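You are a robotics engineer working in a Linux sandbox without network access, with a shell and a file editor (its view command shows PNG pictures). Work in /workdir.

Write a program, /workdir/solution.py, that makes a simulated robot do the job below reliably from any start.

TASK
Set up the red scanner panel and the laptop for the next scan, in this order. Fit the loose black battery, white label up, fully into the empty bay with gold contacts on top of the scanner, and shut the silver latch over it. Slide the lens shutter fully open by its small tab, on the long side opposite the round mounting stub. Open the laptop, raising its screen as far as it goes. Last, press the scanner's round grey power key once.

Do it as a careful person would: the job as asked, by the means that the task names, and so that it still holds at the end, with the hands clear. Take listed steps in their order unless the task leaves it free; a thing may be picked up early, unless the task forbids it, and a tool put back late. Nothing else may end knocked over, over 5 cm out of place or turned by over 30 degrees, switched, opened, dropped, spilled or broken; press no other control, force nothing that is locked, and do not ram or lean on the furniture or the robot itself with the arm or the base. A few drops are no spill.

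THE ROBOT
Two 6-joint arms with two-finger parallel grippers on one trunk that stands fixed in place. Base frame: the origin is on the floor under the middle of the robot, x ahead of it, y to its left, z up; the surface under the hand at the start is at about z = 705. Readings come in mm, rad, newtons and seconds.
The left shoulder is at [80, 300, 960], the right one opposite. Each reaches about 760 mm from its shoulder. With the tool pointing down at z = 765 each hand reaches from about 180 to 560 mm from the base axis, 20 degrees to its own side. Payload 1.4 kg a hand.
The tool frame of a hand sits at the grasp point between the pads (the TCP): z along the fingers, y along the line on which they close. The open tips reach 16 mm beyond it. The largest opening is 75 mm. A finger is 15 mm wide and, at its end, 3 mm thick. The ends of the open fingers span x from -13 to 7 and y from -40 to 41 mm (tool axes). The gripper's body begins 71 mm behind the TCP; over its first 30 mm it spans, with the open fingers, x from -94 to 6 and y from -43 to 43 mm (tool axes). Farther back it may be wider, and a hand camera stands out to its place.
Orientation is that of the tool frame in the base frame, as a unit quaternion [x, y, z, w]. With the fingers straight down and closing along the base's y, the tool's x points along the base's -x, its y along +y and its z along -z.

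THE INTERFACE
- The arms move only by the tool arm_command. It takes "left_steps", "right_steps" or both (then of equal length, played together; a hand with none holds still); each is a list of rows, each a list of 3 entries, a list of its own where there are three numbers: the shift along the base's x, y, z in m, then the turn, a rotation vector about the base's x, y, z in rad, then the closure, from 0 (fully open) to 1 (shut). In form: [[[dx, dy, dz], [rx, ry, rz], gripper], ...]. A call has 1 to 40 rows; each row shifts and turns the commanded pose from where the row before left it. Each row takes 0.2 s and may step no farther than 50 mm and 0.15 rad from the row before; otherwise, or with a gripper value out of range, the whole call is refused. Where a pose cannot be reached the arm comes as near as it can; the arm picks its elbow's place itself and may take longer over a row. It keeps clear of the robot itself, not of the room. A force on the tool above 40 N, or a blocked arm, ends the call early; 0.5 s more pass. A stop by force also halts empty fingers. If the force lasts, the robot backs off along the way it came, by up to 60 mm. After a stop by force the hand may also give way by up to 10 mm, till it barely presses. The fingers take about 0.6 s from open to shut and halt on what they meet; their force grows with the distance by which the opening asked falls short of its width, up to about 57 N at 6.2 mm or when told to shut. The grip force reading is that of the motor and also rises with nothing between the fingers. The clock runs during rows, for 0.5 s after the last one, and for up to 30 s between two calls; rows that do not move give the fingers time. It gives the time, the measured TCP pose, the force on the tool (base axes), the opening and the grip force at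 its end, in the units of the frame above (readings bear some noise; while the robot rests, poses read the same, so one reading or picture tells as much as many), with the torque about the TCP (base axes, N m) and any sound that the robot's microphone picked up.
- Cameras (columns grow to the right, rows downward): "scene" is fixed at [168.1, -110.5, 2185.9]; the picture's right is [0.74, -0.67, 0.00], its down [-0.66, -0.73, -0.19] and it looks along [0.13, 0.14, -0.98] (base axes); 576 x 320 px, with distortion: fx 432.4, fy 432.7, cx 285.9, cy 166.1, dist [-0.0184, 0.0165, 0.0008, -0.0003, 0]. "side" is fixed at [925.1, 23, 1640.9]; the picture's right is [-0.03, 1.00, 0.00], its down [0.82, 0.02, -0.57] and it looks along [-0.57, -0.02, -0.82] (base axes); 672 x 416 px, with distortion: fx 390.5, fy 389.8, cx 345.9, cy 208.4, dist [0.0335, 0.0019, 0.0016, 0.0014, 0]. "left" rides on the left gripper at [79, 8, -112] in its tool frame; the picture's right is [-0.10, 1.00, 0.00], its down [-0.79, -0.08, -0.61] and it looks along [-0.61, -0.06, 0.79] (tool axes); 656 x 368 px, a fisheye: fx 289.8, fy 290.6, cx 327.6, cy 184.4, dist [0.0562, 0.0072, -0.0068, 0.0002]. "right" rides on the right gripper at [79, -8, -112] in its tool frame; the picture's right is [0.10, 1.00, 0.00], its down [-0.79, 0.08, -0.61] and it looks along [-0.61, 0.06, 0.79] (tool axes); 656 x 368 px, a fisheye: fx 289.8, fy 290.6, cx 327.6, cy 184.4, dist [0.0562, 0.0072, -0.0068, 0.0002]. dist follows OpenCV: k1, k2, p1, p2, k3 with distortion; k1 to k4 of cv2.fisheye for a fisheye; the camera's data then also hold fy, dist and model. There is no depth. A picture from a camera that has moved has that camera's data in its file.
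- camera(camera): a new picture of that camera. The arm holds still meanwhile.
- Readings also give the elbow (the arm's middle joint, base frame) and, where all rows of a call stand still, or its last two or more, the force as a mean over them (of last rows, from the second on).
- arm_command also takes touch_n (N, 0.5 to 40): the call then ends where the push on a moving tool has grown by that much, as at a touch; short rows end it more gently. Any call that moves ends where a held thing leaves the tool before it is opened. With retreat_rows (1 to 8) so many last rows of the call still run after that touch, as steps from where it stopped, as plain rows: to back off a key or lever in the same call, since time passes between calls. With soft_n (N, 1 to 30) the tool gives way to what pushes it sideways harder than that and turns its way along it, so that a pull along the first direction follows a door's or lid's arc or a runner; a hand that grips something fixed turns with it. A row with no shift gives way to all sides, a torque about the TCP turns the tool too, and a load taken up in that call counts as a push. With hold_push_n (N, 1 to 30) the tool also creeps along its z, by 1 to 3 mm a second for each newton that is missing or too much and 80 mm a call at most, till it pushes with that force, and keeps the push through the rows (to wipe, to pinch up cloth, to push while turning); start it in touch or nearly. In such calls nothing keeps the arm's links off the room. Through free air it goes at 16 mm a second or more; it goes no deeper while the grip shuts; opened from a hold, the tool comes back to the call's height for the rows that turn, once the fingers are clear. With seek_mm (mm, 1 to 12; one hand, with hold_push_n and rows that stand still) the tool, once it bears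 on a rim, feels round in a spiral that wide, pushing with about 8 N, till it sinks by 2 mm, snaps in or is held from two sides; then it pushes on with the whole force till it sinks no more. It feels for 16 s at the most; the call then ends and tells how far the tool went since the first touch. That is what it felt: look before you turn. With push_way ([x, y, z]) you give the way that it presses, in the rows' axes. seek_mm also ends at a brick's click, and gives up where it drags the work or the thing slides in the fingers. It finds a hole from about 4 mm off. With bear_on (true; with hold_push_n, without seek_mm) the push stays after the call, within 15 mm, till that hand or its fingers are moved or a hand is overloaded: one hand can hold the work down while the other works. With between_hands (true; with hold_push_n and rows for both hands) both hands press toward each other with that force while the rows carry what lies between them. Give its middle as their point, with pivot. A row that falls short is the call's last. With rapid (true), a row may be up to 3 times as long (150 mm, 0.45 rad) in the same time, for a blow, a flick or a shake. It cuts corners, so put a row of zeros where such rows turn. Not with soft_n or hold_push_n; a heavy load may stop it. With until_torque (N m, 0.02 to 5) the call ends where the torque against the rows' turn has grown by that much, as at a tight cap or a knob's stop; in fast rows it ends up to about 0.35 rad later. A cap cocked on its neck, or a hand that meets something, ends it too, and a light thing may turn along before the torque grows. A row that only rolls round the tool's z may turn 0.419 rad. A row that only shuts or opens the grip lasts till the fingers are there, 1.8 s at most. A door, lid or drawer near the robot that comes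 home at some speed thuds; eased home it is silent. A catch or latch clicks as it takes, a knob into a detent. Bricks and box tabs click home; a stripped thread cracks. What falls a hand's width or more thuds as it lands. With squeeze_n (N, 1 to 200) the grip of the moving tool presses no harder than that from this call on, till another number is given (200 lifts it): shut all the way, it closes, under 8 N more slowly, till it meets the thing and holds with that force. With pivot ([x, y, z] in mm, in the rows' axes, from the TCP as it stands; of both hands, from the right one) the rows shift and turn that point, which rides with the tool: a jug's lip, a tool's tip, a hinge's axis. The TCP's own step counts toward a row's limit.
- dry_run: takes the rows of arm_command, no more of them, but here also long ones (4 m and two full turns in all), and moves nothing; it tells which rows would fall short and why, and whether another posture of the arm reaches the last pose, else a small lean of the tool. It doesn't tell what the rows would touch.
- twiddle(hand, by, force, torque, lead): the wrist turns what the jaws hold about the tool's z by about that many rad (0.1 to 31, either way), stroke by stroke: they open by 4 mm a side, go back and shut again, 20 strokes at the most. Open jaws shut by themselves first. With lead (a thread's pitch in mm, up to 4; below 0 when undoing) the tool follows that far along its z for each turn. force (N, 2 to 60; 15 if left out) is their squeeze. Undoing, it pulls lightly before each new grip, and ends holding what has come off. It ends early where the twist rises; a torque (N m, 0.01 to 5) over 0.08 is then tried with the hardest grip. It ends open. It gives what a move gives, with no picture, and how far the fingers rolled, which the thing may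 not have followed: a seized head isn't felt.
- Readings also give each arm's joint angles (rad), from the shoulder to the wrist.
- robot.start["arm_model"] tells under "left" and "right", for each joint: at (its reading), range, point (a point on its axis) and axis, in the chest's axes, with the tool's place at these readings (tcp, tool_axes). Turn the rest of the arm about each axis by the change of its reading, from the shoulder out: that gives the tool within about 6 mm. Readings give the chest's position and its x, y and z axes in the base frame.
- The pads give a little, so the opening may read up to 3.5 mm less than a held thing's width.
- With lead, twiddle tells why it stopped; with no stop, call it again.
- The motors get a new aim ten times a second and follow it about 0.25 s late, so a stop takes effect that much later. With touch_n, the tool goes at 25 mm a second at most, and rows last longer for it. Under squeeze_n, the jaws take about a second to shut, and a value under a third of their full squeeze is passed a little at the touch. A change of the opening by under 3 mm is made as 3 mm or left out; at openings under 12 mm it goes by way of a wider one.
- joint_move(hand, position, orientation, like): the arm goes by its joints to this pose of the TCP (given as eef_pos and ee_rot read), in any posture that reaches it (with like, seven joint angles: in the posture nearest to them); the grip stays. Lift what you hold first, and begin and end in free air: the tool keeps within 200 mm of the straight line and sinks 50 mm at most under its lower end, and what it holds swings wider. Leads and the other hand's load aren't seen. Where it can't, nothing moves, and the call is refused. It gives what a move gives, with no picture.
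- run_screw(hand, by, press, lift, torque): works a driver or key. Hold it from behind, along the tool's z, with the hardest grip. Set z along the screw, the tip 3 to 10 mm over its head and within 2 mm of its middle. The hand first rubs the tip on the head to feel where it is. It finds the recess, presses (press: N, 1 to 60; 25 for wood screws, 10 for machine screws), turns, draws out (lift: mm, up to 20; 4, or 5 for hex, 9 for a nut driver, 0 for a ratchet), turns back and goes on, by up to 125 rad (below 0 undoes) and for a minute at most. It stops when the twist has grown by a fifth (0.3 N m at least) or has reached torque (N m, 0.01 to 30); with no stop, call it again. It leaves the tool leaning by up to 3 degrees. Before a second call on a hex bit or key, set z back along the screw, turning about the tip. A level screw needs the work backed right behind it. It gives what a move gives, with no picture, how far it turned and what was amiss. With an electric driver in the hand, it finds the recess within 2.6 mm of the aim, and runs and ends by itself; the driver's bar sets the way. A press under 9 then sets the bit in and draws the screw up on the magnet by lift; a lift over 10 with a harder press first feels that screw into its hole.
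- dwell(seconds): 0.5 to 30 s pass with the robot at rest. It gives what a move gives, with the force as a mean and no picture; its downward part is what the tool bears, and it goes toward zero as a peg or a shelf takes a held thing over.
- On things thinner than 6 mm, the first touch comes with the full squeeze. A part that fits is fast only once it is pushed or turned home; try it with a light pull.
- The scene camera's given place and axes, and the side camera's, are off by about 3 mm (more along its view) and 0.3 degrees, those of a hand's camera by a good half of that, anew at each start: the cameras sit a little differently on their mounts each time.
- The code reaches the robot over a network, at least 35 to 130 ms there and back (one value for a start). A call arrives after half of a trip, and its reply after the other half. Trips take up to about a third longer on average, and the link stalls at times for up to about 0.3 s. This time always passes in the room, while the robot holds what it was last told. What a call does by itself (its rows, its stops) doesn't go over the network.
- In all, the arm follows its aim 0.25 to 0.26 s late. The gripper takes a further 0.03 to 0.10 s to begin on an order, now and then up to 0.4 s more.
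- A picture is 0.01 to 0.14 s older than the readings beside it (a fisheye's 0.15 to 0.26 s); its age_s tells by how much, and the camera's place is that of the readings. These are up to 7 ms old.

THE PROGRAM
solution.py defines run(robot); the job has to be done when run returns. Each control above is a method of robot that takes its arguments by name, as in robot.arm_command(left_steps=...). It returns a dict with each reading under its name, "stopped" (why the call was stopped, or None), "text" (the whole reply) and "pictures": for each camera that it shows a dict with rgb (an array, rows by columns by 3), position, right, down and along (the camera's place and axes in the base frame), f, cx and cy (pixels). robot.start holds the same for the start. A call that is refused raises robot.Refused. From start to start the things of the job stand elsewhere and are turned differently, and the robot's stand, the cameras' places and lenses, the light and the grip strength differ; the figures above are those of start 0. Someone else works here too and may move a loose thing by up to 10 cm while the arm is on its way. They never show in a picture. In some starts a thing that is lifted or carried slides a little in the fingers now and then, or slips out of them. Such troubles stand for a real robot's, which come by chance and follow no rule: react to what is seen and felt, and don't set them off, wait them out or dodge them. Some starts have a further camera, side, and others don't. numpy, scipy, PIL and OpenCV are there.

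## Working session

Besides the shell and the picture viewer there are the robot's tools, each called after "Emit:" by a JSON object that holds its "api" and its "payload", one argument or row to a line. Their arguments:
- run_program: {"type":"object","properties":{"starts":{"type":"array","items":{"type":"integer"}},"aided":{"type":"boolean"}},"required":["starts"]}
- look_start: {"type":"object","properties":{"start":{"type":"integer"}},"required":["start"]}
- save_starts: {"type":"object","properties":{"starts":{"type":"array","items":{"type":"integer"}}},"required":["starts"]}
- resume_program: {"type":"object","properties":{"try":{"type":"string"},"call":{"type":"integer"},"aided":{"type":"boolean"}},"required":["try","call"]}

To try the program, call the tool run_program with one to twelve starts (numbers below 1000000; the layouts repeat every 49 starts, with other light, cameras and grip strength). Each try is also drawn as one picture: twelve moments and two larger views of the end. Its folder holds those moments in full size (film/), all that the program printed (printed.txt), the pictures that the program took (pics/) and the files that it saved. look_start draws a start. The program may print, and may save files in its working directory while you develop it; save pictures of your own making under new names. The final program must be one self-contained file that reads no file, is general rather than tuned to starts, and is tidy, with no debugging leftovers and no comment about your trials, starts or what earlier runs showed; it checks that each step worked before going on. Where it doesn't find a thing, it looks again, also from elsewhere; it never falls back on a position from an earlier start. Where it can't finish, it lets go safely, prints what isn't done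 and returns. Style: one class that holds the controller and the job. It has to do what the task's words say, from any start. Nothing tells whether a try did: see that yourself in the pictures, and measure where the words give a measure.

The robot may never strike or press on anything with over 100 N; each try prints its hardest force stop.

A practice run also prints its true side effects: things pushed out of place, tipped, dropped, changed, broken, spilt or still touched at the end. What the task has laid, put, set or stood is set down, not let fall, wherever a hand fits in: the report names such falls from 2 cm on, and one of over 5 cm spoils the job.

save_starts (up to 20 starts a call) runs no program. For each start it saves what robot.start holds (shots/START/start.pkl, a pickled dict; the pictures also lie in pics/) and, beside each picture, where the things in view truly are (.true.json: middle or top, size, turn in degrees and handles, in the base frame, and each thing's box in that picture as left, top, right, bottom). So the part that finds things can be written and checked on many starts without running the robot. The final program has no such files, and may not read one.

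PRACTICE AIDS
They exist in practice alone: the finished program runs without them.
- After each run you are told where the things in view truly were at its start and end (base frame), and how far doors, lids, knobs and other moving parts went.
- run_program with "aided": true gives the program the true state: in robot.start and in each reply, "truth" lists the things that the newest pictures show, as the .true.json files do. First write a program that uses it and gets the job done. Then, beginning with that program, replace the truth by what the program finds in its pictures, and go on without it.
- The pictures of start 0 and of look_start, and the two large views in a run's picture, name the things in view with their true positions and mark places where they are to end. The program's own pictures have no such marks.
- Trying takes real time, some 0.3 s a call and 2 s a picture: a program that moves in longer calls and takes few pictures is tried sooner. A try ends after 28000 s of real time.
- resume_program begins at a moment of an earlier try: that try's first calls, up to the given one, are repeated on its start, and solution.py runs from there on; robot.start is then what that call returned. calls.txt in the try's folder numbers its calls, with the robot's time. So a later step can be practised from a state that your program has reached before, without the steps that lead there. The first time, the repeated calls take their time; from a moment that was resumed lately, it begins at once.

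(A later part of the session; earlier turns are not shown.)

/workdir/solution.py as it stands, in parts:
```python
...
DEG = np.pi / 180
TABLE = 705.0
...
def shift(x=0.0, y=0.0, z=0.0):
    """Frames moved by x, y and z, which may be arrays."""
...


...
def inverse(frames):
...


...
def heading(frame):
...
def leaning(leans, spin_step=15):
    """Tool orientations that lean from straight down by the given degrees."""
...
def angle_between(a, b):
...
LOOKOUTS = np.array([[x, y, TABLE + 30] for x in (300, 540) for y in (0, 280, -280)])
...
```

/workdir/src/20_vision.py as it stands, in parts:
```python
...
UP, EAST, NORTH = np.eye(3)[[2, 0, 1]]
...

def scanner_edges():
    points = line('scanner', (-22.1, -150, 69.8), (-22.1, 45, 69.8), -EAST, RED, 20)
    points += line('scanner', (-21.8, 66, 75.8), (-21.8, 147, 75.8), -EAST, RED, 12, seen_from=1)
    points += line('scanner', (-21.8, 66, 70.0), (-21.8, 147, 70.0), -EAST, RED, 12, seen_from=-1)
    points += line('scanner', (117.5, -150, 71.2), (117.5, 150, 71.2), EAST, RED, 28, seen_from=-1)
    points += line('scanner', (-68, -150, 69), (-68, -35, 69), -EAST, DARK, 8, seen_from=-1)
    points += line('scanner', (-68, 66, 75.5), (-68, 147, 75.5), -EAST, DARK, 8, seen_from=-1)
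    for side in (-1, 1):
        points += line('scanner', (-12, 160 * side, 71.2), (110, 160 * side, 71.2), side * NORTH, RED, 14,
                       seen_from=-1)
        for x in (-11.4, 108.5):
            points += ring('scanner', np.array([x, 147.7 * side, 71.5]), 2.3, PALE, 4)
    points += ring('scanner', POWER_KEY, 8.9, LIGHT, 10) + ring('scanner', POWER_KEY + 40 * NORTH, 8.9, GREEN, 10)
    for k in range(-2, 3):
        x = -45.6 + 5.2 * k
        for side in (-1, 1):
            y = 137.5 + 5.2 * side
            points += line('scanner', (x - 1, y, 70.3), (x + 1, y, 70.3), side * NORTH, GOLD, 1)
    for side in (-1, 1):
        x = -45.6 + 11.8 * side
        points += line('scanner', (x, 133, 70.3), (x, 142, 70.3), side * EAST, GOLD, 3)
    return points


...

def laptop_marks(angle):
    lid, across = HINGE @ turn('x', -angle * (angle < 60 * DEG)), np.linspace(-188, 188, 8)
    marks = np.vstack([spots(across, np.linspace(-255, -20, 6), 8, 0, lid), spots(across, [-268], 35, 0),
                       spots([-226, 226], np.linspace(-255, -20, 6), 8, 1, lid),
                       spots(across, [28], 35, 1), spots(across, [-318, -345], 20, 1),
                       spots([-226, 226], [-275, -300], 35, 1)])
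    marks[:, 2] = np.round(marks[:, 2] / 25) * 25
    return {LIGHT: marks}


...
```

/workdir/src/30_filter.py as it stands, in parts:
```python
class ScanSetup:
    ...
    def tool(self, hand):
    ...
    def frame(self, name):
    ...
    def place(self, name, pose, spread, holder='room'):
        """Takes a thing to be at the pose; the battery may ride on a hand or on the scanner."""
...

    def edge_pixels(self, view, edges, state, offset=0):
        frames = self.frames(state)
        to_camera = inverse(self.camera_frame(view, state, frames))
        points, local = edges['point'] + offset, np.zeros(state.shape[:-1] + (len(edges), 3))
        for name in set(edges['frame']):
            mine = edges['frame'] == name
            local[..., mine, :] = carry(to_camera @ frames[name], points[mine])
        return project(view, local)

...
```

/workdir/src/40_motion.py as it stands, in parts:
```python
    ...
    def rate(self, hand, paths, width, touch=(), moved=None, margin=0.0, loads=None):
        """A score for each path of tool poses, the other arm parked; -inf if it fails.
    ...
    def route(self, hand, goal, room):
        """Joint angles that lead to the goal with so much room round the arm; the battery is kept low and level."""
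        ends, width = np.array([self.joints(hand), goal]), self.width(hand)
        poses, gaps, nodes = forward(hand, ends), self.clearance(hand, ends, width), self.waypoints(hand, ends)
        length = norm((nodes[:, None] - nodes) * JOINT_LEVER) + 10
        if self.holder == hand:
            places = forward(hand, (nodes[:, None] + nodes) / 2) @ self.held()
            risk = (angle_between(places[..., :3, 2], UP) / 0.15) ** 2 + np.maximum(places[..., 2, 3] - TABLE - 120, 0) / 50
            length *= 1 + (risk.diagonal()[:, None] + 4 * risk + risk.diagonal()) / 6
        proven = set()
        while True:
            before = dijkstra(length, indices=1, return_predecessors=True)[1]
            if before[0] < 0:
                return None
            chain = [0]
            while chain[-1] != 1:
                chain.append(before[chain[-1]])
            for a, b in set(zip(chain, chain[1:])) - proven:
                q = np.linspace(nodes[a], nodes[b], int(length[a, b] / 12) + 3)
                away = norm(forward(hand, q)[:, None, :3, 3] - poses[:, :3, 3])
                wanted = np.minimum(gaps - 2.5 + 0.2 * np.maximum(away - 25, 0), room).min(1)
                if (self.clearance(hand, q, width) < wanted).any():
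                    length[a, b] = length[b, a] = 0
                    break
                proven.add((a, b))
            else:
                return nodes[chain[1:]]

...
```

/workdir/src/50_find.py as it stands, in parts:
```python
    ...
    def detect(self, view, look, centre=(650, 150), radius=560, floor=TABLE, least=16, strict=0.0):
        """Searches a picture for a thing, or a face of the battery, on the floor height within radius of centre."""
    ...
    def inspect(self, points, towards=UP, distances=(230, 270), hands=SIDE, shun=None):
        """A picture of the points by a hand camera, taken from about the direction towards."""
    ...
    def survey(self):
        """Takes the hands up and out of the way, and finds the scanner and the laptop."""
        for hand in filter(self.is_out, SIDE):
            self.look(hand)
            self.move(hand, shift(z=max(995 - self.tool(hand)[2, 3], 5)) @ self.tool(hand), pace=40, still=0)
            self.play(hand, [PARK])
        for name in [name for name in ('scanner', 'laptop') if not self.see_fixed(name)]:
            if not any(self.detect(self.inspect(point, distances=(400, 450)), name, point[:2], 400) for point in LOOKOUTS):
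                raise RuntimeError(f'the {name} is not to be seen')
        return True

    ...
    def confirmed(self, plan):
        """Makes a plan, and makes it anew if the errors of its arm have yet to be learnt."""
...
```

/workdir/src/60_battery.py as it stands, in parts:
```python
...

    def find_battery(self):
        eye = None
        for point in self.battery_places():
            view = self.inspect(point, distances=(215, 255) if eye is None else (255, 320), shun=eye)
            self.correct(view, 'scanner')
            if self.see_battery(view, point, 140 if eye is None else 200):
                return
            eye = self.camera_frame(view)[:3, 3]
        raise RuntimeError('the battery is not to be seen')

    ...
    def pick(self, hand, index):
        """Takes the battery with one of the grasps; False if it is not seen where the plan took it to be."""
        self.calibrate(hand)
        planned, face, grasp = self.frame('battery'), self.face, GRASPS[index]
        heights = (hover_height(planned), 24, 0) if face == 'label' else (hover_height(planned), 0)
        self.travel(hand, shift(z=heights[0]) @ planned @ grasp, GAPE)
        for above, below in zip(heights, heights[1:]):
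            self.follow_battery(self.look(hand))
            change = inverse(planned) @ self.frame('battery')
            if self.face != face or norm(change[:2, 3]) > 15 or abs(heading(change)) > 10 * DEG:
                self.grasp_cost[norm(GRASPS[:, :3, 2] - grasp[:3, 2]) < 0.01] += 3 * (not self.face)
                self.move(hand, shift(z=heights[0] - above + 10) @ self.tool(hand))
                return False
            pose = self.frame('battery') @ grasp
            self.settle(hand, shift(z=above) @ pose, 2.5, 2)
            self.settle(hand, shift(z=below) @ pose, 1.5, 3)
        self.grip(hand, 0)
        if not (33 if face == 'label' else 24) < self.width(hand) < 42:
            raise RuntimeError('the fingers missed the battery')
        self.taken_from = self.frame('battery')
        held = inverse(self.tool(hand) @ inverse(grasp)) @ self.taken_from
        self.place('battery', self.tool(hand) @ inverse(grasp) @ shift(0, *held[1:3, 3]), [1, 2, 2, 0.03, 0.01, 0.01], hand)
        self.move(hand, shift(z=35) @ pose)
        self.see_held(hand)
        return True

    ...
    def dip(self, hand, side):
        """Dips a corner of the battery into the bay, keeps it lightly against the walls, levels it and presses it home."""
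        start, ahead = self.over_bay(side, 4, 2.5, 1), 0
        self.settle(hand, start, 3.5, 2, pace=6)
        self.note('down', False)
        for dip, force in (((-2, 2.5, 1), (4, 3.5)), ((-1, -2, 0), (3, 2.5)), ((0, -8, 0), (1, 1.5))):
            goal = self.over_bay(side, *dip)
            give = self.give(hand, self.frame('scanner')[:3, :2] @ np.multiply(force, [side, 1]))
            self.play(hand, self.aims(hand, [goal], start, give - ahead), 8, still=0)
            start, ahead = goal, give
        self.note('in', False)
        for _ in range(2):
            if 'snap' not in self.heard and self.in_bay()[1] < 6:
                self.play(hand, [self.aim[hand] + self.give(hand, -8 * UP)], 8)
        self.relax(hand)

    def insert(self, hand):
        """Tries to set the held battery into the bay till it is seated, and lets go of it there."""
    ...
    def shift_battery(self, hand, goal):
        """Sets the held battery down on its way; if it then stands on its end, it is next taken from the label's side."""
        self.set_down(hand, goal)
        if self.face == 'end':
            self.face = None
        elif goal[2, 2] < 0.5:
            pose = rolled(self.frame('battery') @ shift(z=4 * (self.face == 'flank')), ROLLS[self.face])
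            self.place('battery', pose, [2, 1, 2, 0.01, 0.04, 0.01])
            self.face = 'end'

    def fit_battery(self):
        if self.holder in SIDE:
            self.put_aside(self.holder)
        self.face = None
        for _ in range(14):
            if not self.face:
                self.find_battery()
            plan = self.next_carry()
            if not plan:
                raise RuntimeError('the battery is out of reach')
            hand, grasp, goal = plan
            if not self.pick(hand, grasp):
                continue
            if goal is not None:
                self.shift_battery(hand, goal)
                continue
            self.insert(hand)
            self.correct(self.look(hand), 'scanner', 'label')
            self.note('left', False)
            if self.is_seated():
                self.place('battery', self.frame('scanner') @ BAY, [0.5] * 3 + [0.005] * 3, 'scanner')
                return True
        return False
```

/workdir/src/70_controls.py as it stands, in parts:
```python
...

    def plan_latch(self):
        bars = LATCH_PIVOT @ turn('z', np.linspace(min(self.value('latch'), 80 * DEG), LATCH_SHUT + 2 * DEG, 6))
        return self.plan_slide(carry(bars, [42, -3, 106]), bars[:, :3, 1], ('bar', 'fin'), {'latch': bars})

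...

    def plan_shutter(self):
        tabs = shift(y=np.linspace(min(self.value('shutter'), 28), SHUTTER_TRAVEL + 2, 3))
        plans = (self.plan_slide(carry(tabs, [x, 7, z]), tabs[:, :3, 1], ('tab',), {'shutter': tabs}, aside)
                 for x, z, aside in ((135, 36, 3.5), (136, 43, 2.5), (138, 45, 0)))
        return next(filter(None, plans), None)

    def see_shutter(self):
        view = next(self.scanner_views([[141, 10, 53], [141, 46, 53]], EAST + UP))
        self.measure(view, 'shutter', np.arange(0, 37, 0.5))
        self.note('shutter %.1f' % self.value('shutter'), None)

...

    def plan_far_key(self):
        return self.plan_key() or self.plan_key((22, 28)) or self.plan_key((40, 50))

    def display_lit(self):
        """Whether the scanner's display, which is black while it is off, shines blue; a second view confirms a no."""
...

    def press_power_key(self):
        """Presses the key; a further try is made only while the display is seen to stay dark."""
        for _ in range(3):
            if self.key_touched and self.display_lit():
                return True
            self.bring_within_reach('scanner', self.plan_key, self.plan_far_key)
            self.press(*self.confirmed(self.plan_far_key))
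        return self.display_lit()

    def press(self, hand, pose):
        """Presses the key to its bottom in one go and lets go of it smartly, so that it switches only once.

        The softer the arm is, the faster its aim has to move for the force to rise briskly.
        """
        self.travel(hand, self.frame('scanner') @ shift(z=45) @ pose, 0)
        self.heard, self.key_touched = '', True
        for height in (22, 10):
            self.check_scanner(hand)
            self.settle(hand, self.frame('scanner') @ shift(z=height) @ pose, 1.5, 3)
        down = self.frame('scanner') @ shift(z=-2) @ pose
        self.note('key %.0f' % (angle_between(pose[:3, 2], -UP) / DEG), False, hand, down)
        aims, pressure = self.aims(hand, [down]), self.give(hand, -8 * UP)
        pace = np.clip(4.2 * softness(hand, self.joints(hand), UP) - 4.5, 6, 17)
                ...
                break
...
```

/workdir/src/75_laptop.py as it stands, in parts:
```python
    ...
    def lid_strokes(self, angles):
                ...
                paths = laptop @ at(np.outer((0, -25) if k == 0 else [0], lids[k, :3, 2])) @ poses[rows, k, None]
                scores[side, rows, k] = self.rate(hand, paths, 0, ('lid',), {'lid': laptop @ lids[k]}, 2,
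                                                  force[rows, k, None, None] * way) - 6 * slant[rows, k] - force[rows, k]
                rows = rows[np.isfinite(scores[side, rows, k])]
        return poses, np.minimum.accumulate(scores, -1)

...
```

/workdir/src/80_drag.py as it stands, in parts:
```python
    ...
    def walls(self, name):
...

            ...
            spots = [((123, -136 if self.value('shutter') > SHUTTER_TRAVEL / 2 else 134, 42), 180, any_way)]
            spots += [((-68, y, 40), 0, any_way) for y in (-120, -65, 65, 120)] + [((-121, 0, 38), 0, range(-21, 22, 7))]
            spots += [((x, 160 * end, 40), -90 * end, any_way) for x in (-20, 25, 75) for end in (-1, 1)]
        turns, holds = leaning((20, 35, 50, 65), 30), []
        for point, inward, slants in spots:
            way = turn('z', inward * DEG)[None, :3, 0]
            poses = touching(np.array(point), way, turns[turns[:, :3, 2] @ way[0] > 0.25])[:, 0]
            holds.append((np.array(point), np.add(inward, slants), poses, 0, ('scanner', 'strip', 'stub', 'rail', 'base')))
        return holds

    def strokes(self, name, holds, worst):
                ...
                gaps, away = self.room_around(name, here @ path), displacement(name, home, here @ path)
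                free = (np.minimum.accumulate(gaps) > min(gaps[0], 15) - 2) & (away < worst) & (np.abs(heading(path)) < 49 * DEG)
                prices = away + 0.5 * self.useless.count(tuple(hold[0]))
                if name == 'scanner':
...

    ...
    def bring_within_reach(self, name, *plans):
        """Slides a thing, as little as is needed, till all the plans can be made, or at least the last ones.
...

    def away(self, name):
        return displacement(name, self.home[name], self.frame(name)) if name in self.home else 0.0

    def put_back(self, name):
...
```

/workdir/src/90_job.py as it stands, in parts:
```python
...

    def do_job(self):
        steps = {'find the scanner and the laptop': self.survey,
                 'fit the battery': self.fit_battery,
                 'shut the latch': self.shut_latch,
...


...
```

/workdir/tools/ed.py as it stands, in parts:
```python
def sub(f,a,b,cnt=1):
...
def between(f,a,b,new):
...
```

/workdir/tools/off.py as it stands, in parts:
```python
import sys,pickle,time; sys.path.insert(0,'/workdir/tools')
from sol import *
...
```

```bash
cd /workdir && tail -12 src/10_geometry.py; cat tools/ed.py
```

```text
    """How much farther out to the side, where the table may end, the scanner's two outer feet come.

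    It stands on three feet, so the outermost one counts less.
    """
    first, last = (np.sort(np.abs(carry(frames, FEET)[..., 1]), -1)[..., 2:] for frames in (start, ends))
    return np.maximum(last - np.maximum(first, first[1] - 45), 0) @ [1, 0.5]


def displacement(name, start, ends):
    """How far a thing is out of place, as a share of 50 mm or of 30 degrees."""
    change = inverse(start @ MIDDLE[name]) @ ends @ MIDDLE[name]
    return ((norm(change[..., :2, 3]) / 50) ** 4 + (heading(change) / (30 * DEG)) ** 4) ** 0.25
def sub(f,a,b,cnt=1):
    f='/workdir/src/'+f; s=open(f).read(); assert a in s,(f,a); open(f,'w').write(s.replace(a,b) if cnt==0 else s.replace(a,b,cnt))
def between(f,a,b,new):
    f='/workdir/src/'+f; s=open(f).read(); i=s.index(a); k=s.index(b,i) if b else len(s); open(f,'w').write(s[:i]+new+s[k:])
```

```bash
cd /workdir && python3 - <<'EOF'
import sys; sys.path.insert(0,'/workdir/tools')
from ed import *
sub('40_motion.py', """            risk = (angle_between(places[..., :3, 2], UP) / 0.15) ** 2 + np.maximum(places[..., 2, 3] - TABLE - 120, 0) / 50
""", """            tilt, height = angle_between(places[..., :3, 2], UP), places[..., 2, 3] - TABLE
            risk = (tilt / 0.15) ** 2 + np.maximum(height - 120, 0) / 50
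""")
sub('50_find.py', """            if not any(self.detect(self.inspect(point, distances=(400, 450)), name, point[:2], 400) for point in LOOKOUTS):
""", """            if not any(self.detect(self.inspect(point, distances=(400, 450)), name, point[:2], 400)
                       for point in LOOKOUTS):
""")
sub('60_battery.py', """        self.taken_from = self.frame('battery')
        held = inverse(self.tool(hand) @ inverse(grasp)) @ self.taken_from
        self.place('battery', self.tool(hand) @ inverse(grasp) @ shift(0, *held[1:3, 3]), [1, 2, 2, 0.03, 0.01, 0.01], hand)
""", """        self.taken_from, gripped = self.frame('battery'), self.tool(hand) @ inverse(grasp)
        offset = (inverse(gripped) @ self.taken_from)[1:3, 3]
        self.place('battery', gripped @ shift(0, *offset), [1, 2, 2, 0.03, 0.01, 0.01], hand)
""")
sub('60_battery.py', '"""Dips a corner of the battery into the bay, keeps it lightly against the walls, levels it and presses it home."""',
    '"""Dips a corner of the battery into the bay, levels it lightly against the walls and presses it home."""')
sub('60_battery.py', '"""Sets the held battery down on its way; if it then stands on its end, it is next taken from the label\'s side."""',
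    '"""Sets the held battery down on its way; one that stands on its end is next taken from the label\'s side."""')
sub('75_laptop.py', """                scores[side, rows, k] = self.rate(hand, paths, 0, ('lid',), {'lid': laptop @ lids[k]}, 2,
                                                  force[rows, k, None, None] * way) - 6 * slant[rows, k] - force[rows, k]
""", """                loads, cost = force[rows, k, None, None] * way, 6 * slant[rows, k] + force[rows, k]
                scores[side, rows, k] = self.rate(hand, paths, 0, ('lid',), {'lid': laptop @ lids[k]}, 2, loads) - cost
""")
sub('80_drag.py', """            spots += [((-68, y, 40), 0, any_way) for y in (-120, -65, 65, 120)] + [((-121, 0, 38), 0, range(-21, 22, 7))]
""", """            spots += [((-68, y, 40), 0, any_way) for y in (-120, -65, 65, 120)]
            spots += [((-121, 0, 38), 0, range(-21, 22, 7))]
""")
sub('80_drag.py', """        turns, holds = leaning((20, 35, 50, 65), 30), []
""", """        turns, touch, holds = leaning((20, 35, 50, 65), 30), ('scanner', 'strip', 'stub', 'rail', 'base'), []
""")
sub('80_drag.py', """poses, 0, ('scanner', 'strip', 'stub', 'rail', 'base')))""", """poses, 0, touch))""")
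sub('80_drag.py', """                free = (np.minimum.accumulate(gaps) > min(gaps[0], 15) - 2) & (away < worst) & (np.abs(heading(path)) < 49 * DEG)
""", """                free = np.minimum.accumulate(gaps) > min(gaps[0], 15) - 2
                free &= (away < worst) & (np.abs(heading(path)) < 49 * DEG)
""")
between('70_controls.py', "    def press_power_key(self):", "    def press(self, hand, pose):", '''    def press_power_key(self):
        """Presses the key, unless an earlier try is seen to have switched the scanner on."""
        if not (self.key_touched and self.display_lit()):
            self.bring_within_reach('scanner', self.plan_key, self.plan_far_key)
            self.press(*self.confirmed(self.plan_far_key))
            if not self.display_lit():
                raise RuntimeError('the display stays dark')
        return True

''')
# docstrings
sub('20_vision.py', "def scanner_edges():\n", 'def scanner_edges():\n    """The rims of the scanner\'s red panel and dark strip, its screws, keys and contacts."""\n')
sub('20_vision.py', "def laptop_marks(angle):\n", 'def laptop_marks(angle):\n    """Marks of the dark laptop on the lighter table, with its lid at the angle."""\n')
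sub('30_filter.py', "    def edge_pixels(self, view, edges, state, offset=0):\n", '    def edge_pixels(self, view, edges, state, offset=0):\n        """Where a picture shows the edges, moved by the offset, in each of the states."""\n')
sub('60_battery.py', "    def find_battery(self):\n", '    def find_battery(self):\n        """Looks for the battery from near by, at one place after the other."""\n')
sub('60_battery.py', "    def fit_battery(self):\n", '    def fit_battery(self):\n        """Carries the battery, with new grasps on the way if need be, into the bay and sees that it is seated."""\n')
sub('70_controls.py', "    def plan_latch(self):\n", '    def plan_latch(self):\n        """A push on the latch\'s fin, along its arc."""\n')
sub('70_controls.py', "    def plan_shutter(self):\n", '    def plan_shutter(self):\n        """A push on the shutter\'s tab, as low on it as the hand can get."""\n')
sub('70_controls.py', "    def see_shutter(self):\n", '    def see_shutter(self):\n        """Measures how far the shutter is open."""\n')
sub('70_controls.py', "    def plan_far_key(self):\n", '    def plan_far_key(self):\n        """As plan_key, with the hand leaning farther if it has to."""\n')
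sub('80_drag.py', "    def away(self, name):\n", '    def away(self, name):\n        """How far a thing has been slid from its place."""\n')
sub('90_job.py', "    def do_job(self):\n", '    def do_job(self):\n        """Takes the steps in their order, puts back what was slid, and tells what is left undone."""\n')
EOF
tools/build.sh && awk 'length > 120 {print FILENAME": "FNR": "length": "$0}' solution.py; grep -n "self.note" solution.py; tools/build.sh exp/all.py
```

```text
(no output)
```

```bash
cd /workdir && python3 -c "import solution; print('import ok')"
```

```text
import ok
```

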